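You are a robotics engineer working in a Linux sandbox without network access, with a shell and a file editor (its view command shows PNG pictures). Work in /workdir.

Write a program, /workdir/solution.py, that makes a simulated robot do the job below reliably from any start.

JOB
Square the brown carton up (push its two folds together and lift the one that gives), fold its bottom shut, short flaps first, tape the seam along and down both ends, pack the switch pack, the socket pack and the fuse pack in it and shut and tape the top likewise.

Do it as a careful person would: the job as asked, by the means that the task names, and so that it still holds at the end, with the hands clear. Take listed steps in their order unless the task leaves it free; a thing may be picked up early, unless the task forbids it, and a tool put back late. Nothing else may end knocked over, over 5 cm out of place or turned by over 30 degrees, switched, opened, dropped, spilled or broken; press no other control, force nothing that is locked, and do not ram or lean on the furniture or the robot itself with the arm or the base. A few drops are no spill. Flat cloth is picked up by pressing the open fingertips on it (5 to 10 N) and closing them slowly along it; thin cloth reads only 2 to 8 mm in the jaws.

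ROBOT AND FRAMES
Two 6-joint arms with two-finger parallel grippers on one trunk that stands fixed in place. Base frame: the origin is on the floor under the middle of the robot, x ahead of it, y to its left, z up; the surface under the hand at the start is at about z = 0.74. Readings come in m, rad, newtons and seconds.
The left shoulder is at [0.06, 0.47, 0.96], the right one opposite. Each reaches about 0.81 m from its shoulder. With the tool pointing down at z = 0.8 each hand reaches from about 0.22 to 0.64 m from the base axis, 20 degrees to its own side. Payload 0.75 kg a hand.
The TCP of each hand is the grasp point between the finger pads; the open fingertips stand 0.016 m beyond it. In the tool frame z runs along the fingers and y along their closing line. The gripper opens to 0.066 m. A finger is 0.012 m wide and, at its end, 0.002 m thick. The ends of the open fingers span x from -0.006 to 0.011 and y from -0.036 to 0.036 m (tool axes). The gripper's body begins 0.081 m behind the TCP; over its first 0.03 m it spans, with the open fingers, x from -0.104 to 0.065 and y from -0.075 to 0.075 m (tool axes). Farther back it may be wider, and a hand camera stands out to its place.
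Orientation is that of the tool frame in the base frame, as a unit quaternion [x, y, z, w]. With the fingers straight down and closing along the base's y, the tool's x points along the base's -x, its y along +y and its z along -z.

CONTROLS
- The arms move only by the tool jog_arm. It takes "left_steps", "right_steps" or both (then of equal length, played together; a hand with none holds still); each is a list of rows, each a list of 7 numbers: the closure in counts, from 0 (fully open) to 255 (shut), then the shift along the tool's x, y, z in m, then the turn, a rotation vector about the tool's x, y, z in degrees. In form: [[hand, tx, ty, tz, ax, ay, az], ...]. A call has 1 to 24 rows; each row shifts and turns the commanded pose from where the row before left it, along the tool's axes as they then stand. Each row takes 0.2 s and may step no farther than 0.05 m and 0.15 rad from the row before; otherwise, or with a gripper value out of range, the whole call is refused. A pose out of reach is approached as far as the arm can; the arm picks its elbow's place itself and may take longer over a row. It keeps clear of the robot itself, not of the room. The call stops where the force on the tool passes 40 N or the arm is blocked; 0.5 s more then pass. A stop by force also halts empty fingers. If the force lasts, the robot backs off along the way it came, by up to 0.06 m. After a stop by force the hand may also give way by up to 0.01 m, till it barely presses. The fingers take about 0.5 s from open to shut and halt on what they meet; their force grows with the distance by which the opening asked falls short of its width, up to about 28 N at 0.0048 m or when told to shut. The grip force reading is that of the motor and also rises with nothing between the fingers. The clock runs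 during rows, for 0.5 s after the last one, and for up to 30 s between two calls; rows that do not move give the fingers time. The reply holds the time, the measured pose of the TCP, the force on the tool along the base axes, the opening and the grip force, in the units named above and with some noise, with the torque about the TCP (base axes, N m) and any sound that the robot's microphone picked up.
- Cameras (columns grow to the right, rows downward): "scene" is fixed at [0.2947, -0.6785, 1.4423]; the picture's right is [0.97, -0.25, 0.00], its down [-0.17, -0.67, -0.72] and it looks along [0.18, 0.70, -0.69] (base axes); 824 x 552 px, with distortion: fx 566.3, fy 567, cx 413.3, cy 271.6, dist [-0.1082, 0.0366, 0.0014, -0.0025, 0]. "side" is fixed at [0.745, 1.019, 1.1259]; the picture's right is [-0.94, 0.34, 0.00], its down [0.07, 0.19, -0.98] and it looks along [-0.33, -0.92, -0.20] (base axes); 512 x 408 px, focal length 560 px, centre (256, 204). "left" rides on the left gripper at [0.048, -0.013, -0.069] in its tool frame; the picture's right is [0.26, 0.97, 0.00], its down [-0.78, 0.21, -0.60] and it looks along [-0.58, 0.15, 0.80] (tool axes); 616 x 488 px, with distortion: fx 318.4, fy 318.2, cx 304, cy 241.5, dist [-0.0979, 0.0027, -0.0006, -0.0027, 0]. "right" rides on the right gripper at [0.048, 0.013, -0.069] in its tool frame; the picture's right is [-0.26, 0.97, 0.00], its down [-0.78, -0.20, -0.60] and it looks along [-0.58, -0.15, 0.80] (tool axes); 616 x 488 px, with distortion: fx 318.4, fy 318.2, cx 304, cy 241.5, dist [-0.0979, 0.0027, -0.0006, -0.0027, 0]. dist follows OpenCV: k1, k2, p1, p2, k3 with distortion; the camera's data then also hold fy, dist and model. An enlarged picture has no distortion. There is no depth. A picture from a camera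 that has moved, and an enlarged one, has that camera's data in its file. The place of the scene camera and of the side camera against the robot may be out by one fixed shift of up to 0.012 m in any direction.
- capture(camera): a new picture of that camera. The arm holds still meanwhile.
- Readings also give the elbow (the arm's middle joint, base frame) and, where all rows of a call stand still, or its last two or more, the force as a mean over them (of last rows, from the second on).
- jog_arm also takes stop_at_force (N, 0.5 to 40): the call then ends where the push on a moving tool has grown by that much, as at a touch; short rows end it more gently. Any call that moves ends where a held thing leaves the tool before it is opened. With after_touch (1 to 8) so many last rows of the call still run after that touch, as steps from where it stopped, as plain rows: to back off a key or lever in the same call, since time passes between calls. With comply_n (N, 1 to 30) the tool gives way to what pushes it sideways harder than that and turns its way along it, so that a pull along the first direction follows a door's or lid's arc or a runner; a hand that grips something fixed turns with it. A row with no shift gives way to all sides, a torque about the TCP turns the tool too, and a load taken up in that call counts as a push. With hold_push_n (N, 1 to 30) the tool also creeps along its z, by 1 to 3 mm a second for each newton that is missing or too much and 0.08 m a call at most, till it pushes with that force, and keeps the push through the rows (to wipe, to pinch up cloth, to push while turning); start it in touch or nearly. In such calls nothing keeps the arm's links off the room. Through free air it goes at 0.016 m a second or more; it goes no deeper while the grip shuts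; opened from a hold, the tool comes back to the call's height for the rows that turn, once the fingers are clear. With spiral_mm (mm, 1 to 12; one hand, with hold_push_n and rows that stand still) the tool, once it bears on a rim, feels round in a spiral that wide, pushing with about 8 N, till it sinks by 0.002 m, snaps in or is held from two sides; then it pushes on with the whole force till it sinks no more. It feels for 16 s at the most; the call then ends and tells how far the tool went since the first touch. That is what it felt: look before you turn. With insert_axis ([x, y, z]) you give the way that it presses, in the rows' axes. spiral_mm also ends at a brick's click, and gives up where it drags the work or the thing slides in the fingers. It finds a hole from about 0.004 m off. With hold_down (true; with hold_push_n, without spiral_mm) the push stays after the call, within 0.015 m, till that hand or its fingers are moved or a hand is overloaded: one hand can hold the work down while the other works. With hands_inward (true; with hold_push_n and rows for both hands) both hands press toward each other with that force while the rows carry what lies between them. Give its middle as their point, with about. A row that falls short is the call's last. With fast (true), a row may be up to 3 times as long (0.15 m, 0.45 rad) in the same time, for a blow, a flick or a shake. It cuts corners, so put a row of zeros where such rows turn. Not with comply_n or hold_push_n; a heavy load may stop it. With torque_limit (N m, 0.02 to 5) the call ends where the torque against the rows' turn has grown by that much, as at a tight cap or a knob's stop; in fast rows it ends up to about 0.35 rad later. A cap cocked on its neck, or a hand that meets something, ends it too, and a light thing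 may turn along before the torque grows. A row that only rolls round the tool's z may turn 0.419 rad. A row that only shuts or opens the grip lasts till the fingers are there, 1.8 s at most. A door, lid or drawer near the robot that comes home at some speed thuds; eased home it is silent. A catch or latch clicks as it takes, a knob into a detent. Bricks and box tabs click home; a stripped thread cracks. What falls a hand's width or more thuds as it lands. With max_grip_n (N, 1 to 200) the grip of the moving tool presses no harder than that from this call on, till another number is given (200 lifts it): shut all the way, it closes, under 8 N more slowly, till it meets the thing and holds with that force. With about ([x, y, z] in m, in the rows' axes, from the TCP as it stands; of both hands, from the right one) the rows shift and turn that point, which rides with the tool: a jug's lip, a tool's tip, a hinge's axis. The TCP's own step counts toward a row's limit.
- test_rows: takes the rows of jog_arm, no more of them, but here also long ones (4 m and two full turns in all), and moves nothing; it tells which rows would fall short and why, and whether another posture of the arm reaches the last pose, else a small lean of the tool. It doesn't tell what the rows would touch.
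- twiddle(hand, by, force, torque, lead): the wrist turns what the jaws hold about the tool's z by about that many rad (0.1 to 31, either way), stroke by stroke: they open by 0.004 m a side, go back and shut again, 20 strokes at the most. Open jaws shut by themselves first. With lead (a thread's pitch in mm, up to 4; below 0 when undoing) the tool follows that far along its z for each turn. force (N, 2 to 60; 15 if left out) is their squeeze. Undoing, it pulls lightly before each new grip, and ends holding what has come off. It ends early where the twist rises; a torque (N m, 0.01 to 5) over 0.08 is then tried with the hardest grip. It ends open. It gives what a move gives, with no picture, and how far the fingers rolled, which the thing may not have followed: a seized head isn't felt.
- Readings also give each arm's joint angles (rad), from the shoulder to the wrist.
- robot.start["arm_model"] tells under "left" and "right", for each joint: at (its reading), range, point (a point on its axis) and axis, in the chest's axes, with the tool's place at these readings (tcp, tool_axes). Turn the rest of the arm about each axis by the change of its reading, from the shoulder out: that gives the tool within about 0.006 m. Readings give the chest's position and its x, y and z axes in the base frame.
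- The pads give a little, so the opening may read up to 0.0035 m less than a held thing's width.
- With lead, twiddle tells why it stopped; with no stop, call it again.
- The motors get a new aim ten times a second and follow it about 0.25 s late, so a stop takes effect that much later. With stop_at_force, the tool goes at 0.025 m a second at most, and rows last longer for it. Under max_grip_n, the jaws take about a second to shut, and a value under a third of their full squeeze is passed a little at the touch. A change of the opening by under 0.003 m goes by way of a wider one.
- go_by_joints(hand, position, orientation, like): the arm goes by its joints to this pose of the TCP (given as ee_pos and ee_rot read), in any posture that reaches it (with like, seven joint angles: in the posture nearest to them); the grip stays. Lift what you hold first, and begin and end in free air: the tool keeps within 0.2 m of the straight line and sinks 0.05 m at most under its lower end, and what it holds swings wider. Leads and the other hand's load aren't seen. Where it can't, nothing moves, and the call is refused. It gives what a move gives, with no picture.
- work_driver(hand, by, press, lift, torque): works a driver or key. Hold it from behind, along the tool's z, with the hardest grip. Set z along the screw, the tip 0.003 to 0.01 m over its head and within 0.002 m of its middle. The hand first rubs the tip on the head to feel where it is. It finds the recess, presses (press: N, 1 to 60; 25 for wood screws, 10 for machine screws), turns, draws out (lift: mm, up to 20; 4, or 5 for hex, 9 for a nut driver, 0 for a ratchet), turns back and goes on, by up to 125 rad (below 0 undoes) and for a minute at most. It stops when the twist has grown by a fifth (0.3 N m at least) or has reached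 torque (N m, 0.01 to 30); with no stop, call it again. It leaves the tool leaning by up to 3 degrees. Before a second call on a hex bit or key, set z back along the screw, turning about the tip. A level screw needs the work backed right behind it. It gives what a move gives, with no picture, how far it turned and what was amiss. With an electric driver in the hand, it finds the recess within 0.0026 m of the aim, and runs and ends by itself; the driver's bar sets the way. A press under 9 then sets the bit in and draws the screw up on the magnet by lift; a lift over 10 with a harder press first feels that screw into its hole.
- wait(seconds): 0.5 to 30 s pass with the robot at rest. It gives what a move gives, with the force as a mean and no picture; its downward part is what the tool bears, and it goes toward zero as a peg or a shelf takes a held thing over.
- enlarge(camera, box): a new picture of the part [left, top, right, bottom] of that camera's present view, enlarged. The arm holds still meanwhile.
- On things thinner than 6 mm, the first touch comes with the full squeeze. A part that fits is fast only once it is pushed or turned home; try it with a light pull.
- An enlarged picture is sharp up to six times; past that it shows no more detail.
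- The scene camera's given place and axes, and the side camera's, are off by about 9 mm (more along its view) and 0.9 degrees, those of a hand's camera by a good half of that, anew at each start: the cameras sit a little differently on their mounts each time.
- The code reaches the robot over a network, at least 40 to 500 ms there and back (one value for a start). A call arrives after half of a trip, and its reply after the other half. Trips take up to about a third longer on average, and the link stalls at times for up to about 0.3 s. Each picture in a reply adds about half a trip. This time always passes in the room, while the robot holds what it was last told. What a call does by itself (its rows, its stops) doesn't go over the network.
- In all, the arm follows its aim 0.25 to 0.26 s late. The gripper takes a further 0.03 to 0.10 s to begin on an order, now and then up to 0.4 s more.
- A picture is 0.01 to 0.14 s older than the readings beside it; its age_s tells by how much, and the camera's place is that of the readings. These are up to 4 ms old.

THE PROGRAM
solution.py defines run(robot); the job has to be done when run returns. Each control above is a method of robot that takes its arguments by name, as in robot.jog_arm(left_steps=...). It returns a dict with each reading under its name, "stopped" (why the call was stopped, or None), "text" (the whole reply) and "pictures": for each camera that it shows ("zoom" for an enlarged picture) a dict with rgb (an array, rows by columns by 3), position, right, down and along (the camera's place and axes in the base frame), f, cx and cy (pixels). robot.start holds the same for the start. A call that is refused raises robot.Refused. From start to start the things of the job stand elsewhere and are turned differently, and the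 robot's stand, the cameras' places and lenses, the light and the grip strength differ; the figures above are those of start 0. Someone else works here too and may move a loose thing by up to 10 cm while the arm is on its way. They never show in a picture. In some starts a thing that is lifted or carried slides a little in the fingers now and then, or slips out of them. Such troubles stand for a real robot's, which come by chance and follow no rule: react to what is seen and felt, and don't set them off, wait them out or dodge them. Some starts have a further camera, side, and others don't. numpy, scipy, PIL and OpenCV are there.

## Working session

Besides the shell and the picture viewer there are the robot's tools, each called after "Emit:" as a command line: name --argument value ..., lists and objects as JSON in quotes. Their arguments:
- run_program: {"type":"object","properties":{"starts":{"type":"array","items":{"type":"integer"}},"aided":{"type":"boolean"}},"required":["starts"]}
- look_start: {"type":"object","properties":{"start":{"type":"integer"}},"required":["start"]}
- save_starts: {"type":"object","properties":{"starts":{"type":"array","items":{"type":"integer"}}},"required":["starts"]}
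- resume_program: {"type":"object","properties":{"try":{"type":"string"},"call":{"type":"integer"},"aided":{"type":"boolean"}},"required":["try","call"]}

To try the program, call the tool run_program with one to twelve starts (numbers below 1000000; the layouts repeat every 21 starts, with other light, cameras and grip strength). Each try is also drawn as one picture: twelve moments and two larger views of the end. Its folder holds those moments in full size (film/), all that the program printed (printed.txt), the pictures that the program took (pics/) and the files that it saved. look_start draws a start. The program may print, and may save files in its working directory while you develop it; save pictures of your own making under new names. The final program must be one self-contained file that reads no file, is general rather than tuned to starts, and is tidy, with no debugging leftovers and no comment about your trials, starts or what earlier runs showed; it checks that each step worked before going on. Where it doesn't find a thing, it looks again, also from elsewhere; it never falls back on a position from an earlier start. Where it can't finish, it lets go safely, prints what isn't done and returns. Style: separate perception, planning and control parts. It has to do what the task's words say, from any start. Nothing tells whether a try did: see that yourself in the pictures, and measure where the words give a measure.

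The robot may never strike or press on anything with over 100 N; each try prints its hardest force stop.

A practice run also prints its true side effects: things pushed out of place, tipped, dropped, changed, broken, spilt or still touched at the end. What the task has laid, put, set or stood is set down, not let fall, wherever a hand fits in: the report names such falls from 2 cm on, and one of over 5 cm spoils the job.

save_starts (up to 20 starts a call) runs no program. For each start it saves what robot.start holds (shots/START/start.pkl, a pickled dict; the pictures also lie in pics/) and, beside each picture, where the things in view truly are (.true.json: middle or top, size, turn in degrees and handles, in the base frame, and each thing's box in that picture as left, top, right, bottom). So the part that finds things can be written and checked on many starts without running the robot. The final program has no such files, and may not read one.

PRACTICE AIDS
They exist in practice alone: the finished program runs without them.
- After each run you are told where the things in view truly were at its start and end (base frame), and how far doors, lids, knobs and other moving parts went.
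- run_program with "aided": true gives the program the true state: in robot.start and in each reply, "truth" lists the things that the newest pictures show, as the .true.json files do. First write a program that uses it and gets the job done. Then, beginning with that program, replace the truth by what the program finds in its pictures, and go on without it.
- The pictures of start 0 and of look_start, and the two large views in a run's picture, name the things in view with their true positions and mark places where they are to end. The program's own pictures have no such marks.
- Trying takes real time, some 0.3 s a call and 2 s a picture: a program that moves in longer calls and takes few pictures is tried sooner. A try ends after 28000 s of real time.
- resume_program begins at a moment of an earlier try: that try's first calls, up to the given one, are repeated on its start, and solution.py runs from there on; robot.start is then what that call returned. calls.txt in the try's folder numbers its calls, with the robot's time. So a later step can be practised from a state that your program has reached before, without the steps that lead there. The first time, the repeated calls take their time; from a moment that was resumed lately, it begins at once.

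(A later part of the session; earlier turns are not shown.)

```bash
cd /workdir && cat src/p9_job.py
```

```text
# ======================================================================================
# The job
# ======================================================================================

CLAMPING, PRESSING, DRAGGING, HOLDING = 6, 6, 9, 12    # newtons
CREASING = 8                                     # seconds that a crease is held for it to set


def stage(plans, index, shifts=None):
    """The poses of one stage for each hand."""
    return {hand: [(point + (shifts or {}).get(hand, 0), tool) for point, tool in plan.stages[index]]
            for hand, plan in plans.items()}


def unbroken(sounds):
    """How often the tape rips off its roll before it snaps."""
    return list(itertools.takewhile(lambda sound: sound != "snap", sounds)).count("rip")


class Job:
    """The steps of the job. Each looks before it acts, checks its result and tries again if need be."""

    def __init__(self, robot):
        self.scene, self.control = Scene(), Control(robot)
        self.arms, self.planner = self.control.arms, Planner(self.control, self.scene)
        self.mover = Mover(self.control, self.planner)
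        self.eyes = Eyes(self.control, self.mover, self.scene)
        self.work = WORK
        self.way_off = None                      # by which the left hand leaves the carton, while it holds it
        self.set_down = None                     # lays down what a hand holds, if one does

    def steps(self):
        return [("look the table over", self.eyes.survey),
                ("square the carton up", self.square),
                ("stand the carton bottom up", lambda: self.turn_over(-90)),
                ("fold the bottom shut", self.fold_bottom),
                ("tape the bottom", self.tape),
                ("stand the carton on its bottom", lambda: self.turn_over(180)),
                ("open the top flaps wide", self.splay),
                *[(f"pack the {name}", lambda name=name: self.pack(name)) for name in PACK_SIZES],
                ("fold the top shut", self.fold_top),
                ("tape the top", self.tape)]

    # ---------------------------------------------------------------- shared parts

    def best(self, hand, plans, without=(), touch=(), opening=OPEN, least=-0.004):
        """The best of the plans that leave room, or None."""
        ranked = self.planner.rank(hand, plans, self.scene.boxes(without), opening, touch)
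        return next((plan for plan in ranked if plan.room > least), None)

    def both(self, make, without, touch, openings, least=-0.004):
        """The best plans for the two hands together."""
        self.control.opening.update(zip(HANDS, openings))
        boxes = self.scene.boxes(without)
        return self.planner.pair({hand: self.planner.rank(hand, make(self.arms[hand]), boxes, touch=touch)
                                  for hand in HANDS}, least)

    def beside(self, hand, plans, sweep):
        """The plan for holding the carton that best keeps clear of the other arm's postures."""
        def merit(plan):
            apart = min(self.planner.clearance(hand, plan.path, [], touch=("table",), partner=q).min() for q in sweep)
            return plan.score + 3 * min(apart / 0.03, 1)

        plans = self.planner.rank(hand, plans, self.scene.boxes(("carton upper",)), touch=("carton", *PACK_SIZES))
        if not plans:
            raise Failure(f"the {hand} hand cannot hold the carton")
        return max(plans, key=merit)

    def begin(self, plans):
        self.mover.reach_both({hand: plan.path[0] for hand, plan in plans.items()})

    def begin_alone(self, hand, plan, allowed=None):
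        """Bring a hand to the start of its plan, with the other one out of the plan's way."""
        partner = self.control.aim[other(hand)]
        if self.planner.clearance(hand, plan.path, [], touch=("table",), partner=partner).min() < 0.02:
            self.mover.park(other(hand))
        self.mover.reach(hand, plan.path[0], allowed)

    # ---------------------------------------------------------------- making room

    def slide(self, hand, plan):
        self.control.opening[hand] = plan.label
        self.begin_alone(hand, plan)
        (start, _), (end, tool) = plan.stages[1] + plan.stages[2]
        self.mover.follow({hand: [(start + 0.006 * Z, plan.stages[1][0][1])]}, 0.015)
        self.mover.follow({hand: plan.stages[1]}, 0.003, 2, push={hand: -DRAGGING * Z})
        way = (end - start) / max(np.linalg.norm(end - start), 0.01)
        self.mover.follow({hand: plan.stages[2]}, 0.008, 2, push={hand: DRAGGING * (0.35 * way - Z)})
        self.mover.follow({hand: plan.stages[3]}, 0.008)

    def slides(self, pack, zone):
        """Ways to slide a pack to a better place, the best first: the hand, its plan and the pack there."""
        places, badness = pack_places(self.scene, pack, zone, self.work, self.arms["left"].shoulder)
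        moves = places - places[0]
        cost = badness + 0.1 * np.linalg.norm(moves[:, :2], axis=1) + np.abs(moves[:, 2]) / 9000
        cost[~moves.any(1) | (badness > max(0.7 * badness[0], badness[0] - 0.015))] = np.inf
        reached = np.array([stretch(places, self.arms[hand].shoulder) < 0.03 for hand in HANDS])
        cost = np.where(reached & reached[:, :1], cost, np.inf)
        for _ in range(40):
            side, index = np.unravel_index(cost.argmin(), cost.shape)
            if np.isinf(cost[side, index]):
                return
            plans = sliding_plans(places[0], places[index], pack.size[2] * Z, pack.size)
            plan = self.best(HANDS[side], plans, touch=(pack.name,), least=0.002)
            if plan is not None:
                yield HANDS[side], plan, Pack(pack.name, *places[index], pack.size)
            cost[side, (np.abs(places - places[index]) < (0.035, 0.035, 40)).all(1)] = np.inf

    def slide_pack(self, name, zone, suits=lambda pack: True):
        """Slide a pack to a better place, one that suits if there is any. Returns whether it could."""
        chosen = None
        for option in itertools.islice(self.slides(self.scene.packs[name], zone), 6):
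            if suits(option[2]):
                chosen = option
                break
            chosen = chosen or option
        if chosen:
            hand, plan, goal = chosen
            self.slide(hand, plan)
            self.eyes.find_pack(goal, hand)
        return bool(chosen)

    def clear(self, zone, gather=False):
        """Slide the packs out of a zone and, if asked, into the left hand's reach."""
        slides = dict.fromkeys(self.scene.packs, 3)
        while True:
            far = {name: stretch(pack.centre, self.arms["left"].shoulder) for name, pack in self.scene.packs.items()}
            relay = [RELAY] if gather and max(far.values()) > 0.03 else []
            zones = {name: zone + (relay if far[name] < 0 else []) for name in sorted(far, key=far.get, reverse=True)}
            astray = [name for name in zones if pack_gap(self.scene.packs[name], zones[name]) < 0 or gather and far[name] > 0]
            moved = next((name for name in astray if slides[name] and self.slide_pack(name, zones[name])), None)
            if moved is None:
                return
            slides[moved] -= 1

    def make_room(self):
        """Slide the packs and the flat carton till the hands have room at both folds."""
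        for _ in range(4):
            flat, goal = self.scene.carton, squaring_place(self.scene, self.arms["left"].shoulder)
            halfway = replace(flat, x=(flat.x + goal.x) / 2, y=(flat.y + goal.y) / 2, yaw=(flat.yaw + goal.yaw) / 2)
            self.clear(squaring_zone(goal) + [halfway.ground()] + work_zone(self.work), gather=True)
            if np.linalg.norm(goal.centre - flat.centre) < 0.005 and goal.yaw == flat.yaw:
                return
            plans = sliding_plans((flat.x, flat.y, flat.yaw), (goal.x, goal.y, goal.yaw), vec(-0.04, 0, 0.0125), (1, 1))
            options = [(plan, hand) for hand in HANDS if (plan := self.best(hand, plans, touch=("carton", "table")))]
            if not options:
                return
            plan, hand = max(options, key=lambda option: option[0].score)
            self.slide(hand, plan)
            self.eyes.find_carton(goal, [flat])

    # ---------------------------------------------------------------- squaring and turning

    def square(self):
        self.work = work_place(self.scene)
        for force, wider in ((24, 0.001), (26, 0.003), (28, 0.005), (28, -0.001), (30, 0.002), (30, 0.007), (30, -0.003)):
            if self.scene.carton.corner < 10:
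                self.make_room()
            before = self.scene.carton
            force = min(force, strongest_squeeze(vec(before.x, before.y, before.yaw), self.arms["left"].shoulder))
            opened = self.push_folds(force if before.corner < 10 else 6, wider)
            likely = [before, with_corner(before, 55)]
            carton = self.eyes.find_carton(with_corner(before, 92, SQUARING_SLIDE * (before.corner < 10)) if opened else before,
                                           likely)
            if abs(carton.corner - 90) < 9:
                return
        raise Failure("the carton does not stay square")

    def push_folds(self, force, wider):
        """Open the carton past square and hold it there. Returns whether it gave."""
        control, mover, carton = self.control, self.mover, self.scene.carton
        plans = self.both(lambda arm: squaring_plans(arm, carton), ("carton",), ("table",),
                          (SQUARING_OPENINGS["left"], SQUARING_OPENINGS["right"] + wider), -0.005)
        left_down = {"left": -4 * Z}
        down = {**left_down, "right": -4 * Z * (carton.corner < 10)}
        above, beside, touching, seated = ({hand: [plan.stages[index][k]] for hand, plan in plans.items()}
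                                           for index, k in ((1, 0), (1, 1), (2, 0), (2, 1)))

        def span():
            return np.linalg.norm(control.pose("left")[0] - control.pose("right")[0])

        self.begin(plans)
        mover.follow(above, 0.015)
        mover.follow(beside, 0.003)
        stopped = (mover.follow(touching, 0.002, squeeze=3) or mover.follow(seated, hold=2, push=down, squeeze=4)
                   or mover.follow(seated, hold=3, push=down, squeeze=force))
        flat = span()
        stopped = (stopped or mover.follow(stage(plans, 3), 0.003, push=left_down, squeeze=force)
                   or mover.follow(stage(plans, 4), 0.005, push=left_down, squeeze=min(force, 10)))
        if stopped or carton.corner < 10 and flat - span() < 0.005:
            mover.follow(above, 0.005)
            mover.follow(stage(plans, 0), 0.015)
            return False
        if not mover.follow(stage(plans, 5), 0.005, squeeze=4):
            mover.follow(stage(plans, 6), 0.006)
        mover.shift("left", 0.1 * Z - 0.04 * carton.axes[:, 0])
        for _ in range(8):
            if (control.pose("right")[0][2] < OVER_SQUARE or control.shortfall("right")[2] < -0.013
                    or mover.shift("right", -0.006 * Z, 0.003)):
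                break
        control.wait(CREASING)
        mover.shift("right", 0.13 * Z + 0.06 * carton.axes[:, 0], 0.01)
        return True

    def turn_over(self, roll):
        """Roll the carton about its length between both hands and set it down at the work place."""
        self.clear(work_zone(self.work))
        carton = self.scene.carton
        if roll == 180:
            self.work = packing_place(self.work)
            goal = replace(self.work, upper=carton.lower, lower=carton.upper)
        else:
            goal = replace(self.work, upper=carton.upper, lower=carton.lower, corner=carton.corner)
        self.carry(carton, goal, {roll, -roll} if roll == 180 else {roll})
        self.eyes.find_carton(goal)
        self.set_straight()

    def set_straight(self, suits=lambda carton: True):
        """Bring the standing carton back to the work place if it has got off it, or if its place does not suit."""
        for _ in range(2):
            carton = self.scene.carton
            goal = replace(carton, x=self.work.x, y=self.work.y, yaw=self.work.yaw)
            if is_near(carton, goal, 0.025, 8) and suits(carton):
                return
            self.carry(carton, goal, {0})
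            self.eyes.find_carton(goal, [carton])

    def carry(self, carton, goal, rolls):
        options = []
        for roll in rolls:
            try:
                options.append(self.both(lambda arm: turning_plans(arm, carton, goal, roll), ("carton",), (),
                                         (0, OPEN), -0.008))
            except Failure:
                continue
        if not options:
            raise Failure("the hands cannot turn the carton over")
        plans, follow = max(options, key=lambda both: sum(plan.score for plan in both.values())), self.mover.follow
        self.begin(plans)
        follow(stage(plans, 1))
        follow(stage(plans, 2), 0.004)
        follow(stage(plans, 2), hold=4, squeeze=CLAMPING)
        follow(stage(plans, 3), 0.02, squeeze=CLAMPING)
        follow(stage(plans, 4), 0.006, squeeze=CLAMPING)
        self.scene.carton = goal
        follow(stage(plans, 5), 0.005)
        follow(stage(plans, 6))

    # ---------------------------------------------------------------- flaps

    def push_flaps(self, plans):
        """Swing the flaps from the hands' places above them. Returns the plans that got through."""
        self.mover.follow(stage(plans, 1), 0.012)
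        if self.mover.insist(stage(plans, 2)):
            return plans
        self.mover.follow({hand: plan.stages[1] + plan.stages[0] for hand, plan in plans.items()}, 0.015)
        return {}

    def push_together(self, plans):
        self.begin(plans)
        return self.push_flaps(plans)

    def push_in_turn(self, plans):
        """The right hand holds its short flap down till the far long flap lies on it, and then folds the near one."""
        follow, carton = self.mover.follow, self.scene.carton
        hold = self.beside("right", pressing_plans(self.arms["right"], carton), plans["left"].path)
        self.begin({"left": plans["left"], "right": hold})
        follow({"right": hold.stages[1] + hold.stages[2]}, 0.008)
        follow({"right": hold.stages[3]}, push={"right": -PRESSING * Z})
        through = self.push_flaps({"left": plans["left"]})
        follow({"right": hold.stages[4]}, 0.012)
        if through:
            self.mover.shift("left", 0 * Z, hold=3, push={"left": -PRESSING * Z})
            self.scene.carton = replace(carton, upper=(90, 90, carton.upper[2], 90))
            if self.mover.try_reach("right", plans["right"].path[0]):
                self.control.settle("right")
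                through |= self.push_flaps({"right": plans["right"]})
        return through

    def swing(self, long, goal, rest, hold=CREASING, in_turn=False):
        """Swing the short or the long flaps to an angle and see where they come to rest."""
        carton, sides = self.scene.carton, (2, 3) if long else (0, 1)
        plans = self.both(lambda arm: flap_plans(arm, carton, long, goal), [f"carton upper flap {k}" for k in sides],
                          ("carton", *PACK_SIZES), (0, 0), -0.012)
        through = self.push_in_turn(plans) if in_turn else self.push_together(plans)
        if through:
            self.control.wait(hold)
            self.mover.follow(stage(through, 3), 0.015)
        upper = [rest if k in sides else max(angle, 86) if long and goal > 0 else angle
                 for k, angle in enumerate(carton.upper)]
        return self.eyes.find_carton(replace(carton, upper=tuple(upper)), [carton]).upper

    def fold_bottom(self):
        for _ in range(4):
            flaps = self.swing(False, 158, 88)
            if min(flaps[:2]) > 76 and min(self.swing(True, 94, 53, 5)[2:]) > 40:
                return
        raise Failure("the bottom flaps do not stay folded")

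    def splay(self):
        for long, goal, rest, enough in ((False, -105, -60, -45), (True, -34, -18, -11)):
            for _ in range(2):
                if max(self.swing(long, goal, rest, 6)[2 * long:2 * long + 2]) < enough:
                    break

    def fold_top(self):
        """The packs keep the short flaps from being creased, so they are held till a long one lies on them."""
        for _ in range(4):
            if min(self.scene.carton.upper[:2]) < 45:
                self.swing(False, 104, 60)
            if self.scene.carton.upper[3] < 20:
                self.tuck()
            if self.scene.carton.upper[3] >= 8 and min(self.swing(True, 94, 53, 5, in_turn=True)[2:]) > 35:
                return
        raise Failure("the top flaps do not stay folded")

    def tuck(self):
        carton, follow = self.scene.carton, self.mover.follow
        plans = self.both(lambda arm: tucking_plans(arm, carton), [f"carton upper flap {k}" for k in (0, 1, 3)],
                          ("carton", *PACK_SIZES), (0, OPEN), -0.015)
        self.begin(plans)
        follow(stage(plans, 1), 0.012)
        follow(stage(plans, 2), 0.006)
        for pose, (_, opening) in zip(plans["right"].stages[3], TUCKING):
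            self.control.opening["right"] = opening
            follow({"right": [pose]}, 0.005, push={"right": -PRESSING * Z})
        self.control.wait(CREASING)
        self.control.opening["right"] = OPEN
        follow(stage(plans, 4), 0.012)
        self.eyes.find_carton(replace(carton, upper=(84, 82, carton.upper[2], 24)), [carton])

    # ---------------------------------------------------------------- packing

    def packing_plans(self, pack):
        """The best grip for which the left hand can both pick the pack up and put it in, with its plan."""
        best, slots = None, pack_slots(self.scene, pack)
        for grip, cost in pack_grips(pack):
            pick = self.best("left", [picking_plan(pack, grip)], (pack.name,), ("table",), least=0)
            place = pick and self.placing(pack, slots, grip)
            if place and (best is None or pick.score + place.score - cost > best[0]):
                best = pick.score + place.score - cost, grip, pick
        return best and best[1:]

    def placing(self, pack, slots, grip):
        plans = [placing_plan(self.scene.carton, slot, grip) for slot in slots]
        return self.best("left", plans, (pack.name,), (*PACK_SIZES, "table", "carton lower"), pack.size[1], -0.008)

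    def pack(self, name):
        for _ in range(8):
            pack = self.eyes.find_pack(self.scene.packs[name], nearer_hand(self.arms, self.scene.packs[name].centre))
            if is_inside(self.scene.carton, pack):
                return
            found = self.packing_plans(pack)
            if found is None:
                if not self.slide_pack(name, [], self.packing_plans):
                    break
                continue
            try:
                self.put_in(pack, *found)
            except Slip:
                self.release("left")
        raise Failure(f"the {name} is not in the carton")

    def take_up(self, hand, plan, width, force):
        """Shut the hand on a thing. Returns whether it has it; if not, the hand has gone up again."""
        self.control.grip(hand, 0, max_grip_n=force)
        if abs(self.control.width(hand) - width) < 0.005:
            return True
        self.control.grip(hand, OPEN)
        self.mover.follow({hand: plan.stages[0]})
        return False

    def release(self, hand, opening=OPEN):
        self.arms[hand].held, self.arms[hand].load, self.set_down = np.zeros((0, 4)), (0.0, np.zeros(3)), None
        self.control.grip(hand, opening)

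    def lay_back(self, hand, plan, index, allowed=None):
        """Put what the hand holds back where the plan's stage of that index took it."""
        if not self.mover.try_reach(hand, plan.path[-1], allowed):
            self.begin_alone(hand, plan, allowed)
        self.control.settle(hand)
        (point, tool), = plan.stages[index]
        self.mover.follow({hand: [(point + 0.025 * Z, tool)]}, 0.015)
        self.mover.follow({hand: [(point, tool)]}, 0.005)
        self.release(hand)
        self.mover.follow({hand: plan.stages[0]}, 0.015)

    def put_in(self, pack, grip, pick):
        control, mover, scene, eyes = self.control, self.mover, self.scene, self.eyes
        control.opening["left"] = OPEN
        self.begin_alone("left", pick)
        mover.follow({"left": pick.stages[1]}, 0.008)
        if not self.take_up("left", pick, pack.size[1], 200):
            return
        self.arms["left"].held, self.set_down = grip.spheres(pack.spheres()), lambda: self.lay_back("left", pick, 1)
        del scene.packs[pack.name]
        try:
            mover.follow({"left": pick.stages[2]}, 0.01)
            control.check_hold("left", pack.size[1])
            place = self.placing(pack, pack_slots(scene, pack), grip)
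            self.begin_alone("left", place)
            control.check_hold("left", pack.size[1])
            views = eyes.look(["right"], scene.carton.at(0, 0, 0.1), 0.33, 35)
            body = [Box(pack.name, np.zeros(3), np.eye(3), np.array(pack.size) / 2)]
            grip = eyes.find_held("left", grip, body, pack.name, [*views, eyes.take("left")]) or grip
            eyes.find_carton(scene.carton, hands=["right"], views=views)
            slot = min(pack_slots(scene, pack), key=lambda own: abs(wrap(own.yaw - place.label.yaw)))
            place, pack = placing_plan(scene.carton, slot, grip), slot
            mover.follow({"left": place.stages[0] + place.stages[1]}, 0.008)
            mover.follow({"left": place.stages[2]}, 0.004)
        finally:
            scene.packs[pack.name] = pack
        self.release("left", pack.size[1] + 0.007)
        mover.follow({"left": place.stages[3]}, 0.012)

    # ---------------------------------------------------------------- taping

    def tape(self):
        """Run strips till one is whole, and leave the gun where it was taken from."""
        self.set_straight(lambda carton: self.taping(replace(carton, yaw=carton.yaw - 2)))
        home, taped, tracks = None, False, list(TRACKS)
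        for _ in range(8):
            gun = self.eyes.find_gun()
            if (taped or not tracks) and is_near(gun, home, 0.03, 18):
                break
            plan = self.grasp_gun()
            home = home or self.scene.gun
            try:
                self.lift_gun(plan, home)
                while tracks and not taped:
                    taped = self.lay_tape(tracks[0])
                    tracks.pop(0)
                self.set_down()
            except Slip:
                self.release("right")
                self.scene.gun = home
        carton = self.eyes.find_carton(self.scene.carton, [replace(self.scene.carton, upper=(87, 87, 52, 52))])
        if not taped or min(carton.upper[2:]) < 70:
            raise Failure("the tape does not run over the whole seam")
        self.scene.carton = replace(carton, upper=SHUT_FLAPS)

    def taping(self, carton):
        return self.best("right", [taping_plan(carton, GUN_GRIP)], ("carton", "gun", *PACK_SIZES), ("table",),
                         HANDLE_WIDTH, -0.02)

    def gun_level(self, path):
        """Whether the gun never hangs with its upper side down on the path, which it would slip from."""
        return (self.arms["right"].pose(path)[1] @ GUN_SLANT.T)[:, 2, 2].min() > -0.25

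    def grasp_gun(self):
        for _ in range(4):
            plan = self.best("right", gun_plans(self.scene.gun), ("gun handle",), ("table",), least=-0.012)
            if plan is None:
                break
            self.control.opening["right"] = OPEN
            self.begin_alone("right", plan)
            self.mover.follow({"right": plan.stages[1]})
            self.mover.follow({"right": plan.stages[2]}, 0.008)
            if self.take_up("right", plan, HANDLE_WIDTH, 200):
                return plan
            self.eyes.find_gun()
        raise Failure("the tape gun cannot be picked up")

    def lift_gun(self, plan, home):
        def put_back():
            self.lay_back("right", back, 2, self.gun_level)
            self.scene.gun = home

        arm = self.arms["right"]
        back = self.best("right", gun_plans(home), ("gun",), ("table",), least=-0.012) or plan
        arm.held, arm.load = GUN_GRIP.spheres(GUN_SPHERES), (GUN_MASS, GUN_GRIP.in_tool(GUN_BALANCE))
        self.scene.gun, self.set_down = None, put_back
        self.mover.follow({"right": plan.stages[3]}, 0.012)
        self.control.check_hold("right", HANDLE_WIDTH)

    def hold_carton(self, astride, gun_plan):
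        """The left hand presses on the shut flaps, clear of the gun's way."""
        self.control.opening["left"] = OPEN if astride else 0
        sweep = self.planner.along({"right": [pose for poses in gun_plan.stages for pose in poses]}, 0.02)["right"]
        plan = self.beside("left", holding_plans(self.arms["left"], self.scene.carton, astride), sweep)
        self.mover.reach("left", plan.path[0])
        self.mover.follow({"left": plan.stages[1]}, 0.012)
        self.mover.follow({"left": plan.stages[1]}, hold=3, push={"left": -HOLDING * Z})
        self.way_off = plan.stages[2]

    def let_go_of_carton(self):
        if self.way_off:
            self.mover.follow({"left": self.way_off}, 0.01)
            self.mover.park("left")
        self.way_off = None

    def lay_tape(self, track):
        """Bring the gun to the seam, see how it sits and run a strip. Returns whether all of the strip took."""
        scene, eyes, views = self.scene, self.eyes, []
        plan = self.taping(scene.carton)
        if plan is None:
            raise Failure("the gun cannot reach the seam")
        self.begin_alone("right", plan, self.gun_level)
        self.control.check_hold("right", HANDLE_WIDTH)
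        for slope, bearing in ((25, 178), (45, 210)):
            views += eyes.look(["left"], scene.carton.at(0.12, 0, SHUT + 0.07), 0.36, slope,
                               side=heading(scene.carton.yaw + bearing))
        grip = eyes.find_held("right", GUN_GRIP, GUN_PARTS, "gun", views) or GUN_GRIP
        roller = Roller(self.mover, eyes.find_carton(scene.carton, hands=["left"], views=views), grip, track)
        self.hold_carton(True, taping_plan(scene.carton, grip, ("up", "held")))
        try:
            return self.run_strip(roller)
        except Snag:
            roller.lift_off()
            return False
        finally:
            self.let_go_of_carton()

    def run_strip(self, roller):
        """Up one end, along the seam and down the other end. Returns whether the tape ran all the way in one piece."""
        roller.roll(TAPING["beside"], step=0.015)
        if unbroken(roller.roll(TAPING["up"], X)[::-1]) < END_RIPS:
            raise Snag("the tape does not take")
        top = roller.climb(TAPING["over"]) + roller.roll(TAPING["on"] + TAPING["held"], Z)
        if top.count("rip") < 2:
            raise Snag("the tape does not take")
        self.scene.carton = replace(self.scene.carton, upper=SHUT_FLAPS)
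        self.let_go_of_carton()
        top += roller.roll(TAPING["along"], Z) + roller.roll(TAPING["last"])
        self.hold_carton(False, taping_plan(roller.carton, roller.grip, ("round", "down", "cut")))
        top += roller.roll(TAPING["round"])
        last = roller.descend(TAPING["down"])
        roller.roll(TAPING["cut"], step=0.006)
        return "snap" not in top and unbroken(last) >= END_RIPS - 1

    # ---------------------------------------------------------------- ending

    def withdraw(self):
        """Lay down what is held and take both hands clear."""
        try:
            if self.set_down is not None:
                self.set_down()
        finally:
            for hand in HANDS:
                self.mover.park(hand)


def run(robot):
    job = Job(robot)
    steps = job.steps()
    try:
        while steps:
            steps[0][1]()
            steps.pop(0)
    except (Failure, robot.Refused) as trouble:
        print(f"Stopped: {trouble}. Not done: {'; '.join(name for name, _ in steps)}.")
    try:
        job.withdraw()
    except (Failure, robot.Refused) as trouble:
        print(f"The hands could not be cleared: {trouble}.")
```

```bash
cd /workdir && cat src/p5_moves.py
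```

```text
# ======================================================================================
# Planning: where things go
# ======================================================================================

DOWN = np.diag([-1.0, 1.0, -1.0])
WORK = Carton(0.38, -0.09, -40, lying=False, corner=90)    # both hands reach all sides of it here
RELAY = block("relay", (0.49, -0.05, 0), (0.6, 0.07, 1))    # where the right hand leaves a pack for the left
LANE = 0.33                                      # how far from the flat carton's middle the hands reach out low
PACKING_LEAN = {"switch pack": 30, "socket pack": 30, "fuse pack": 10}


def outline(half):
    """Points round a rectangle, at a height at which the packs and the gun are met."""
    return Box("", vec(0, 0, 0), np.eye(3), vec(*half[:2], 0)).edges(0.012)[0][::2] * vec(*half[:2], 0) + 0.765 * Z


def laid(points, places):
    """The points moved to each place (x, y, yaw)."""
    turned = points @ np.swapaxes(axis_turns(2, np.radians(places[..., 2])), -1, -2)
    return turned + (places * vec(1, 1, 0))[..., None, :]


def gap(points, boxes):
    return np.min([box.distance(points).min(-1) for box in boxes] + [np.ones(points.shape[:-2])], axis=0)


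def pack_gap(pack, boxes):
    return gap(laid(outline(np.array(pack.size) / 2), vec(pack.x, pack.y, pack.yaw)), boxes)


def stretch(points, shoulder):
    """How far points on the table lie beyond the place where that shoulder's hand can surely slide things."""
    return np.linalg.norm(points[..., :2] - shoulder[:2], axis=-1) - 0.69


def is_inside(carton, pack):
    return carton.ground().distance(pack.centre) < -0.02


def is_near(thing, place, distance, angle):
    return np.linalg.norm(thing.centre - place.centre) < distance and abs(wrap(thing.yaw - place.yaw)) < angle


def nearer_hand(arms, point):
    """The hand that is to look at a point: the left one, unless it lies well to the right."""
    left, right = (np.linalg.norm(arms[hand].shoulder - point) for hand in HANDS)
    return "left" if left < right + 0.1 else "right"


def with_corner(carton, corner, slid=0.0):
    """The lying carton opened to another angle, its left fold having slid by so much."""
    x, y, _ = carton.centre + (0.075 * (cos(corner) - cos(carton.corner)) + slid) * carton.axes[:, 0]
    return replace(carton, x=x, y=y, corner=corner)


def work_place(scene):
    """Where the carton is to stand bottom up: as near to the best place as the gun leaves room."""
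    def room(carton):
        ground = carton.ground()
        return min(gap(laid(outline(ground.half), vec(carton.x, carton.y, carton.yaw)), scene.gun.boxes()), 0.07)
    return max((replace(WORK, y=WORK.y + 0.01 * k, yaw=WORK.yaw + 1.5 * k) for k in range(5)), key=room)


def packing_place(work):
    """Where the carton is to stand on its bottom, which suits the left hand better."""
    return replace(work, x=WORK.x + 0.004, y=max(work.y, WORK.y + 0.022), yaw=WORK.yaw - 3)


def work_zone(work):
    """The ground that the standing carton and the hands at its ends take."""
    return [carton.ground().grown(by) for carton in (work, packing_place(work)) for by in (0.025, vec(0.07, -0.025, 0))]


def squaring_zone(flat):
    """The ground that the flat carton and the hands at its folds take."""
    ground = flat.ground()
    lane = block("lane", (-LANE, -0.022, -1), (LANE, 0.022, 1))
    return [ground.grown(0.012), lane.placed(ground.centre, ground.axes)]


def strongest_squeeze(places, shoulder):
    """The force with which the arms can push along a carton's length at each place (x, y, yaw) and not count as blocked."""
    across = axis_turns(2, np.radians(places[..., 2]))[..., :2, 1]
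    levers = [np.abs(((places[..., :2] - shoulder[:2] * (1, side)) * across).sum(-1)) for side in (1, -1)]
    return 10.6 / np.maximum(*levers)


def squaring_place(scene, shoulder):
    """The place for the flat carton that leaves room at both folds and needs the least to be moved.

    If the carton is moved at all, it is to end with some room to spare. A pack that lies
    out of the left shoulder's reach has to be able to pass behind it.
    """
    farthest = 0.46 if all(stretch(pack.centre, shoulder) < 0.03 for pack in scene.packs.values()) else 0.385
    flat, fixed, options = scene.carton, scene.gun.boxes() + scene.fixtures + [PLATFORM], []
    shifts = np.array([[dx, dy, 0] for dx, dy in itertools.product(np.linspace(-0.14, 0.14, 29), repeat=2)])
    for yaw in {flat.yaw, -80, -88, -96}:
        turned = replace(flat, yaw=yaw)
        places = vec(flat.x, flat.y, yaw) + shifts
        rim = laid(outline(flat.ground().half), places)
        lane = laid(outline((LANE, 0.015)), places)
        moved = np.linalg.norm(shifts, axis=1) + abs(yaw - flat.yaw) / 1000
        spare = 0.01 * (moved > 1e-6)
        faults = np.array([0.006 - gap(rim, fixed), 0.012 - gap(lane, fixed), 0.19 - rim[..., 0].min(-1),
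                           -0.05 - scene.on_table(rim).min(-1), places[:, 0] - farthest, -0.235 - places[:, 1],
                           (23.5 - strongest_squeeze(places, shoulder)) / 100])
        cost = 30 * np.maximum(faults + spare, 0).sum(0) + moved + 6 * spare
        for pack in scene.packs.values():
            points = laid(outline(np.array(pack.size) / 2), vec(pack.x, pack.y, pack.yaw)) - shifts[:, None]
            cost += 0.07 * (gap(points, squaring_zone(turned)) < spare)
        options.append((cost.min(), *places[cost.argmin()]))
    _, x, y, yaw = min(options)
    return replace(flat, x=x, y=y, yaw=yaw)


def pack_places(scene, pack, zone, work, shoulder):
    """Places to which a pack can slide, with how bad each is: in the zone, or awkward to pack from.

    The first one is where it lies now.
    """
    steps = np.linspace(-0.18, 0.18, 25)
    moves = np.array([(0, 0, 0), *itertools.product(steps, steps, range(-90, 91, 15))])
    start, rim = vec(pack.x, pack.y, pack.yaw), outline(np.array(pack.size) / 2)
    others = [box for own in scene.packs.values() if own.name != pack.name for box in own.boxes()]
    solid = others + scene.gun.boxes() + scene.fixtures + [scene.carton.ground(), PLATFORM]
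    for share in (1, 0.75, 0.5, 0.3, 0.15):
        points = laid(rim, start + share * moves)
        free = gap(points, solid) >= min(0.012 * share, gap(laid(rim, start), solid) - 0.001)
        borne = scene.on_table(points).min(-1) >= (0.008 if share == 1 else -0.02)
        moves = moves[free & borne | ~moves.any(1)]
    places = start + moves
    points, lean = laid(rim, places), PACKING_LEAN[pack.name]
    wrists = laid((HAND + TIP[2]) * np.array([[sign * sin(lean), 0, cos(lean)] for sign in (1, -1)]), places)
    reach = np.linalg.norm(wrists + 0.755 * Z - shoulder, axis=-1).min(-1)
    awkward = np.maximum([reach - 0.555, 0.025 - gap(points, others), 0.1 - gap(points, [work.ground()]),
                          0.25 - points[..., 0].min(-1)], 0).sum(0)
    return places, 10 * np.maximum(0.014 - gap(points, zone), 0) + np.where(stretch(places, shoulder) < 0.005, awkward, 0.3)


# ======================================================================================
# Planning: the hands' moves for each step
# ======================================================================================

def sliding_plans(thing, goal, spot, size):
    """Press the open fingertips on a spot of a thing's top and slide it. Labels are openings."""
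    plans = []
    for bearing, lean in itertools.product(range(0, 360, 30), (-36, -27, -15, 0, 15, 27, 36)):
        chord = min(size[0] / max(abs(sin(bearing)), 0.01), size[1] / max(abs(cos(bearing)), 0.01))
        grip = Grip(spot + TIP_WIDTH / 2 * abs(sin(lean)) * Z, turn(Z, bearing) @ turn(Y, -lean) @ DOWN)
        (start, tool), (end, end_tool) = (grip.on(vec(x, y, TABLE), turn(Z, yaw)) for x, y, yaw in (thing, goal))
        opening = min(OPEN, chord - 0.026)
        plans.append(Plan([[(start + 0.06 * Z, tool)], [(start, tool)], [(end, end_tool)], [(end + 0.06 * Z, end_tool)]],
                          abs(lean) / 100 + 20 * (OPEN - opening), opening))
    return plans


# The carton only gives if each fold is pushed at the height of its crease. With the rear finger on
# the table, the leaning hand's opening sets the height of the front one.
SQUARING_OPENINGS = {"left": 0.0, "right": 0.009}
SQUARING = [(5, 9, 13), (20, 30), (40, 55, 70, 90, 105)]     # angles of the walls, stage by stage
OVER_SQUARE = TABLE + 0.111                      # pressed down to here, the lifted fold springs back to square
SQUARING_SLIDE = 0.05                            # the left fold comes in by this much, away from the packs


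def squaring_plans(arm, carton):
    """Fingertips push the two folds together, and the right one lifts its fold past square.

    Stages: over the fold, beside it, against it, those of SQUARING, and the left hand's retreat.
    """
    u = carton.axes[:, 0]
    inward = u if arm.hand == "left" else -u
    left = vec(carton.x, carton.y, TABLE) - (0.11 + 0.075 * cos(carton.corner)) * u
    half = SQUARING_OPENINGS[arm.hand] / 2 + TIP_THICKNESS
    plans = []
    for sign, aside in itertools.product((1, -1), (0, -15, 15) if arm.hand == "left" else (0,)):
        def pose(angle, past=0.002, up=0.0):
            angle = max(angle, carton.corner)
            fold = left + (carton.corner < 10) * np.interp(angle, (30, 70), (0, 1)) * (SQUARING_SLIDE * u + 0.002 * Z)
            if arm.hand == "left":
                lean = np.interp(angle, (30, 80), (30, 48))
                tool = turn(u, aside * min((lean - 30) / 10, 1)) @ frame(pointing((u, lean)), sign * u)
            else:
                fold = fold + 0.22 * u + 0.15 * (cos(angle) * u + sin(angle - 2) * Z)
                tool = frame(pointing((-u, 30)), sign * u)
            point = fold + (past - half * cos(30)) * inward + (half * sin(30) + up) * Z
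            return point, arm.within_reach(point, tool)

        ends = [(0, 0), (-0.025, 0.008), (-0.055, 0.035)] if arm.hand == "left" else [(0.014, -0.012), *[(0.02, -0.022)] * 2]
        plans.append(Plan([[pose(0, -0.012, 0.06)], [pose(0, -0.012, 0.008), pose(0, -0.008, 0.002)],
                           [pose(0, up=0.0015), pose(0)], *[[pose(angle) for angle in angles] for angles in SQUARING],
                           [pose(105, past, up) for past, up in ends]], abs(aside) / 40))
    return plans


def turning_plans(arm, carton, goal, roll):
    """Three fingertips clamp the end walls, lift the carton, roll it and set it down.

    The right hand is open and rolls; the left one is shut and serves as a pivot.
    Stages: above, beside, touching, carrying, setting down, letting go, away.
    """
    spot = 0.01 * (Y if carton.lying else -Z if roll else 0 * Z)
    level = turn(Z, -carton.yaw) @ carton.axes
    high, bearing = vec(goal.x - 0.005, goal.y + 0.005, 0.95), -70
    if arm.hand == "left":
        inward, twists, tilts = X, (0, 180, 25, 155, 205, 335), itertools.product((30, 42), (30, 42))
    else:
        inward, twists = -X, [k + twist for k in (0, 180) for twist in (0, -25, 25, -50, 50)]
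        tilts = itertools.product((-42, -28, 28, 42), (-45, -30, 30, 45))
    plans = []
    for (first, last), twist in itertools.product(tilts, twists):
        def pose(centre, yaw, rolled, tilt, apart=HALF_LENGTH + BOARD / 2):
            axes = turn(Z, yaw) @ turn(X, rolled) @ level
            tool = (turn(Z, yaw) if arm.hand == "left" else axes) @ turn(X, twist) @ frame(inward, Y)
            normal, way = tool[:, 2], -np.sign(np.cross(tool[:, 1], tool[:, 2])[2]) if arm.hand == "left" else 1
            tool = tool @ turn(Y, way * tilt)
            point = centre + axes @ spot - apart * normal
            point = point - TIP_WIDTH / 2 * np.clip(3 * tool[:, 0] @ normal, -1, 1) * tool[:, 0]
            return point, arm.within_reach(point, tool) if apart > 0.12 or arm.hand == "left" else tool

        start, end = (carton.centre, carton.yaw, 0), (goal.centre, goal.yaw, roll)
        carry = [pose(carton.centre + 0.035 * Z, *start[1:], first)]
        carry += [pose(high, bearing, roll * share, 30 if arm.hand == "left" else (first + share * (last - first)) / 2)
                  for share in np.linspace(0, 1, abs(roll) // 30 + 1) if roll]
        plans.append(Plan([[pose(carton.centre + 0.12 * Z, *start[1:], first, 0.145)], [pose(*start, first, 0.131)],
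                           [pose(*start, first)], carry + [pose(goal.centre + 0.04 * Z, *end[1:], last)],
                           [pose(goal.centre - 0.002 * Z, *end[1:], last)], [pose(*end, last, 0.128)],
                           [pose(goal.centre + 0.03 * Z, *end[1:], last, 0.129),
                            pose(goal.centre + 0.13 * Z, *end[1:], last, 0.148)]],
                          (abs(wrap(twist, 180)) + abs(first) + abs(last)) / 200))
    return plans


def flap_plans(arm, carton, long, goal):
    """Shut fingers swing two facing flaps to the goal angle, pushing against each other.

    Stages: above, beside the flap, swinging, away.
    """
    side = (3 if arm.hand == "left" else 2) if long else (0 if arm.hand == "left" else 1)
    hinge, start = carton.hinge(side)[0], carton.upper[side]
    inward = unit(carton.hinge(side ^ 1)[0] - hinge)
    way = 1 if goal > 0 else -1
    if way < 0:
        leans = (-90, 0), (25, 20)
    else:
        leans = ((-30, 25, 92), (35, 30, 40)) if long else ((-60, 0, 60, 120, 158), (42, 27, 22, 13, 5))
    sweep = np.linspace(min(start, goal - 20) if way > 0 else start, goal, 9)
    if long and arm.hand == "left":
        aside = (25, 38, 0), (15, 30, 0), (10, 15, 0.3)
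    else:
        aside = (0, 0, 0), (8, 0, 0.2), *([(8, -12, 0.4), (8, 12, 0.4)] if long else [])
    plans = []
    for sign, (upright, along, cost) in itertools.product((1, -1), aside):
        def pose(angle, radius=None):
            radius = radius or np.interp(angle, (25, 82) if long else (110, 158), (0.057, 0.047))
            point = hinge + radius * (cos(angle) * Z + sin(angle) * inward)
            point = point + way * BOARD * (sin(angle) * Z - cos(angle) * inward)
            slant = pointing((inward, np.interp(angle, *leans) - upright), (carton.axes[:, 0], along))
            return point, arm.within_reach(point, frame(slant, sign * inward))

        before = sweep[0] - way * 20
        away = [pose(0.65 * goal, 0.062 if long else 0.057), pose(0.35 * goal, 0.075 if way > 0 else 0.062)]
        plans.append(Plan([[pose(np.clip(before + way * 8, -70, 20), 0.125)], [pose(before)],
                           [pose(angle) for angle in sweep], away + [pose(way * 10, 0.135)]], cost))
    return plans


def pressing_plans(arm, carton):
    """Shut fingers hold the nearer short flap down, out of the far long flap's way.

    Stages: above, over the flap, pressing it down, staying there, away.
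    """
    u, w, _ = carton.axes.T
    end, across, depth = (-1, -0.02, -0.003) if arm.hand == "left" else (1, -0.028, -0.013)
    plans = []
    for sign, lean in itertools.product((1, -1), (25, 35, 45)):
        def pose(height):
            point = carton.at(end * 0.062, across, SHORT_HINGE + height)
            return point, arm.within_reach(point, frame(pointing((-end * u, lean)), sign * w))

        plans.append(Plan([[pose(0.11)], [pose(0.06)], [pose(0.035), pose(depth)], [pose(depth)] * len(TUCKING),
                           [pose(depth), pose(0.03), pose(0.12)]], abs(lean - 35) / 50))
    return plans


TUCKING = ((20, OPEN), (44, OPEN), (44, 0.054), (44, 0.042))    # the right hand's tilt and opening


def tucking_plans(arm, carton):
    """The right hand's inner finger holds its short flap down and the outer one folds the far long flap on to it.

    The left hand holds the other short flap. Stages: above, over the flap, holding it down, folding, away.
    """
    if arm.hand == "left":
        return pressing_plans(arm, carton)
    u, w, _ = carton.axes.T
    plans = []
    for sign, lean in itertools.product((1, -1), (10, 20, 30)):
        def pose(across, height, tilt, opening=OPEN, back=0.0):
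            tool = turn(u, tilt) @ frame(pointing((-u, lean)), sign * w)
            inner = carton.at(0.064, across, SHORT_HINGE + height) - back * tool[:, 2]
            point = inner + sign * opening / 2 * tool[:, 1]
            return point, arm.within_reach(point, tool)

        plans.append(Plan([[pose(0.056, 0.11, 8)], [pose(0.056, 0.05, 8)], [pose(0.032, 0.04, 5), pose(0.023, -0.014, 3)],
                           [pose(0.021, -0.014, *own) for own in TUCKING],
                           [pose(0.028, -0.012, 30), pose(0.03, -0.01, 30, back=0.04), pose(0.032, 0, 26, back=0.115)]],
                          abs(lean - 20) / 50))
    return plans


def pack_grips(pack):
    """Grips across a pack, leaning along it. Each comes with a cost."""
    for end, roll, lean, shift in itertools.product((0, 180), (0, 180), (0, 8, 16, 24, 30, 36), (0, 0.012, 0.022, 0.03)):
        if shift < pack.size[0] / 3.5:
            point = turn(Z, end) @ vec(-shift, 0, 0.017 - pack.size[2] / 2)
            yield Grip(point, turn(Z, end) @ turn(Y, -lean) @ DOWN @ turn(Z, roll)), 15 * shift + lean / 200


def pack_slots(scene, pack):
    """Where a pack may go: the two large ones stacked at one end of the floor, the small one at the other."""
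    carton, floor = scene.carton, TABLE + 2 * BOARD
    if pack.name == "fuse pack":
        places = [(along, yaw, floor) for along, yaw in ((-0.06, 0), (-0.06, 180), (-0.066, 90), (-0.066, -90))]
    else:
        foot = floor + (pack.name == "socket pack") * PACK_SIZES["switch pack"][2]
        places = [(0.047, yaw, foot) for yaw in (0, 180)]
    slots = [replace(pack, x=carton.at(along, 0, 0)[0], y=carton.at(along, 0, 0)[1], yaw=carton.yaw + yaw, foot=foot)
             for along, yaw, foot in places]
    others = [box for own in scene.packs.values() if own.name != pack.name for box in own.boxes()]
    gaps = [min(pack_gap(slot, others), 0) for slot in slots]
    return [slot for slot, own in zip(slots, gaps) if own > max(gaps) - 0.003]


def picking_plan(pack, grip):
    point, tool = grip.on(pack.centre, pack.axes)
    return Plan([[(point + 0.06 * Z, tool)], [(point, tool)], [(point + 0.07 * Z, tool)]])


def placing_plan(carton, slot, grip):
    """Stages: over the carton, low inside it, set down, away. The gripper's body has to stay above the walls."""
    point, tool = grip.on(slot.centre, slot.axes)
    aside = carton.axes[:, 0] * (-0.009 if slot.name != "fuse pack" else 0)
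    over = aside + (0.925 - slot.foot) * Z
    low = max(-0.002, TABLE + 2 * SHUT + 0.016 + 0.105 * tool[2, 2] - point[2])
    near = max(0.005, low) * Z
    return Plan([[(point + over, tool)], [(point + aside + near, tool)], [(point + near, tool), (point + low * Z, tool)],
                 [(point + over - 0.03 * Z, tool)]], 40 * low, slot)


# The hand slants along the gun's handle, so that the handle's end bears on the palm.
GUN_SLANT = turn(Y, -46) @ np.diag([1.0, -1.0, -1.0])
GUN_GRIP = Grip(vec(0.0455, 0, 0.003) + GUN_SLANT @ TIP, GUN_SLANT)


def gun_plans(gun):
    """The hand may come a little askew; the jaws then draw the gun into line."""
    plans = []
    for askew in (0, -2, 2, -4, 4, -7, 7):
        point, tool = GUN_GRIP.on(gun.centre, gun.axes)
        plans.append(Plan([[(point + height * Z, turn(Z, askew) @ tool)] for height in (0.1, 0.03, 0, 0.055)],
                          abs(askew) / 10))
    return plans


END_RIPS = 3                                     # tape that covers an end is heard to rip off its roll this often
TRACKS = (-0.006, -0.011, 0.0, -0.006)           # where the roller is aimed beside the seam, try by try

# The roller's way: along the seam, over the shut flaps, and the gun's pitch. It is told into the
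# card by as much as makes the soft arm press.
TAPING = {"ready": [(0.16, 0.03, 85)],
          "beside": [(0.147, -0.05, 85)] * 2,
          "up": [(0.106, -0.05, 85), (0.097, -0.05, 85), (0.098, -0.036, 85), (0.098, -0.022, 85), (0.098, -0.008, 85)],
          "over": [(0.092, 0.002, 85), (0.096, 0.009, 85)],
          "on": [(0.094, 0.005, 83), (0.082, 0.003, 77)],
          "held": [(0.068, 0.003, 72), (0.05, 0.002, 70), (0.028, 0.002, 70)],
          "along": [(0, 0.001, 65), (-0.03, 0, 60), (-0.06, -0.001, 52), (-0.09, -0.002, 45)],
          "last": [(-0.107, -0.002, 42)],
          "round": [(-0.121, 0, 40), (-0.14, -0.007, 37)],
          "down": [(-0.112, -0.007, 36), *[(-0.105, height / 1000, 35) for height in range(-7, -48, -5)]],
          "cut": [(-0.126, -0.046, 60), (-0.16, -0.04, 62), (-0.165, 0.07, 66)]}


def taping_pose(carton, grip, along, height, pitch):
    axes = carton.axes @ turn(Y, pitch) @ turn(X, 90)
    return grip.on(carton.at(along, 0, SHUT + height) - axes @ ROLLER, axes)


def taping_plan(carton, grip, stages=tuple(TAPING)):
    return Plan([[taping_pose(carton, grip, *step) for step in TAPING[name]] for name in stages])


def holding_plans(arm, carton, astride):
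    """The left hand holds the carton down: astride the seam at its end, or beside the tape in its middle.

    Stages: above, pressing, away.
    """
    u, w, _ = carton.axes.T
    if astride:
        options = [(carton.at(-0.075, 0, SHUT), frame(pointing((u, 48)), w) @ turn(Z, roll)) for roll in (0, 180)]
    else:
        options = [(carton.at(along, 0.055, SHUT), frame(pointing((u, lean), (-w, 60 - lean)), u) @ turn(Z, roll))
                   for along in (0.02, 0.04) for lean in (35, 22) for roll in range(0, 360, 45)]
    plans = []
    for point, tool in options:
        tool = arm.within_reach(point - 0.02 * Z, tool)
        plans.append(Plan([[(point + 0.075 * Z, tool)], [(point - 0.003 * Z, tool)],
                           [(point + 0.02 * Z, tool), (point + 0.06 * Z - 0.07 * tool[:, 2], tool)]]))
    return plans


# ======================================================================================
# Control: the tape gun's roller
# ======================================================================================

class Roller:
    """Guides the held gun's roller over a carton. Places count along the seam, across it and over it.

    The gun gives way in the fingers when it presses, which the arm's readings do not show. Toward
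    the card this is felt by touch; sideways it is allowed for by aiming at `track` off the seam.
    """

    def __init__(self, mover, carton, grip, track):
        self.mover, self.control, self.carton, self.grip = mover, mover.control, carton, grip
        self.track = self.aside = track
        self.give = np.zeros(3)

    def place(self):
        centre, axes = self.grip.carried(*self.control.pose("right"))
        return (centre + axes @ ROLLER - self.carton.at(0, 0, SHUT)) @ self.carton.axes + self.give

    def roll(self, way, face=None, step=0.004):
        """Roll along the way, feeling the face with that normal if there is one. Returns the sounds heard."""
        heard = len(self.control.sounds)
        for along, height, pitch in way:
            point, tool = taping_pose(self.carton, self.grip, along, height, pitch)
            point = point + self.carton.axes @ (self.aside * Y - self.give)
            stopped = self.mover.follow({"right": [(point, tool)]}, step)
            self.control.check_hold("right", HANDLE_WIDTH)
            place = self.place()
            if stopped or abs(place[0] - along) > 0.042:
                raise Snag("the gun is held up")
            self.aside = np.clip(self.aside + 0.7 * (self.track - place[1]), -0.025, 0.015)
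            if face is not None:
                self.give -= (place @ face - abs(face[0]) * (HALF_LENGTH + BOARD / 2) - ROLLER_RADIUS) * face
                if np.abs(self.give).max() > 0.035:
                    raise Snag("the carton is not felt where it was seen")
        return self.control.sounds[heard:]

    def climb(self, way):
        """Raise the roller till it gets over the first corner. Returns the sounds heard."""
        self.give[0] = 0
        sounds = self.roll(way)
        while self.place()[0] > HALF_LENGTH + 0.001 and self.give[2] > -0.02:
            self.give[2] -= 0.003
            sounds += self.roll(way[-1:])
        return sounds

    def descend(self, way):
        """Roll down the last end till the tape covers it. Returns the sounds heard."""
        if self.place()[2] > 0.001:
            raise Snag("the roller does not get round the corner")
        sounds = []
        for goal in way:
            if sounds.count("rip") < END_RIPS:
                sounds += self.roll([goal], -X, 0.003)
        return sounds

    def lift_off(self):
        along, _, height = self.place()
        self.control.aim["right"] = self.control.measured("right")
        self.mover.shift("right", 0.12 * along * self.carton.axes[:, 0] + 0.01 * Z, 0.004)
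        self.mover.shift("right", (0.1 - height) * Z, 0.01)
```

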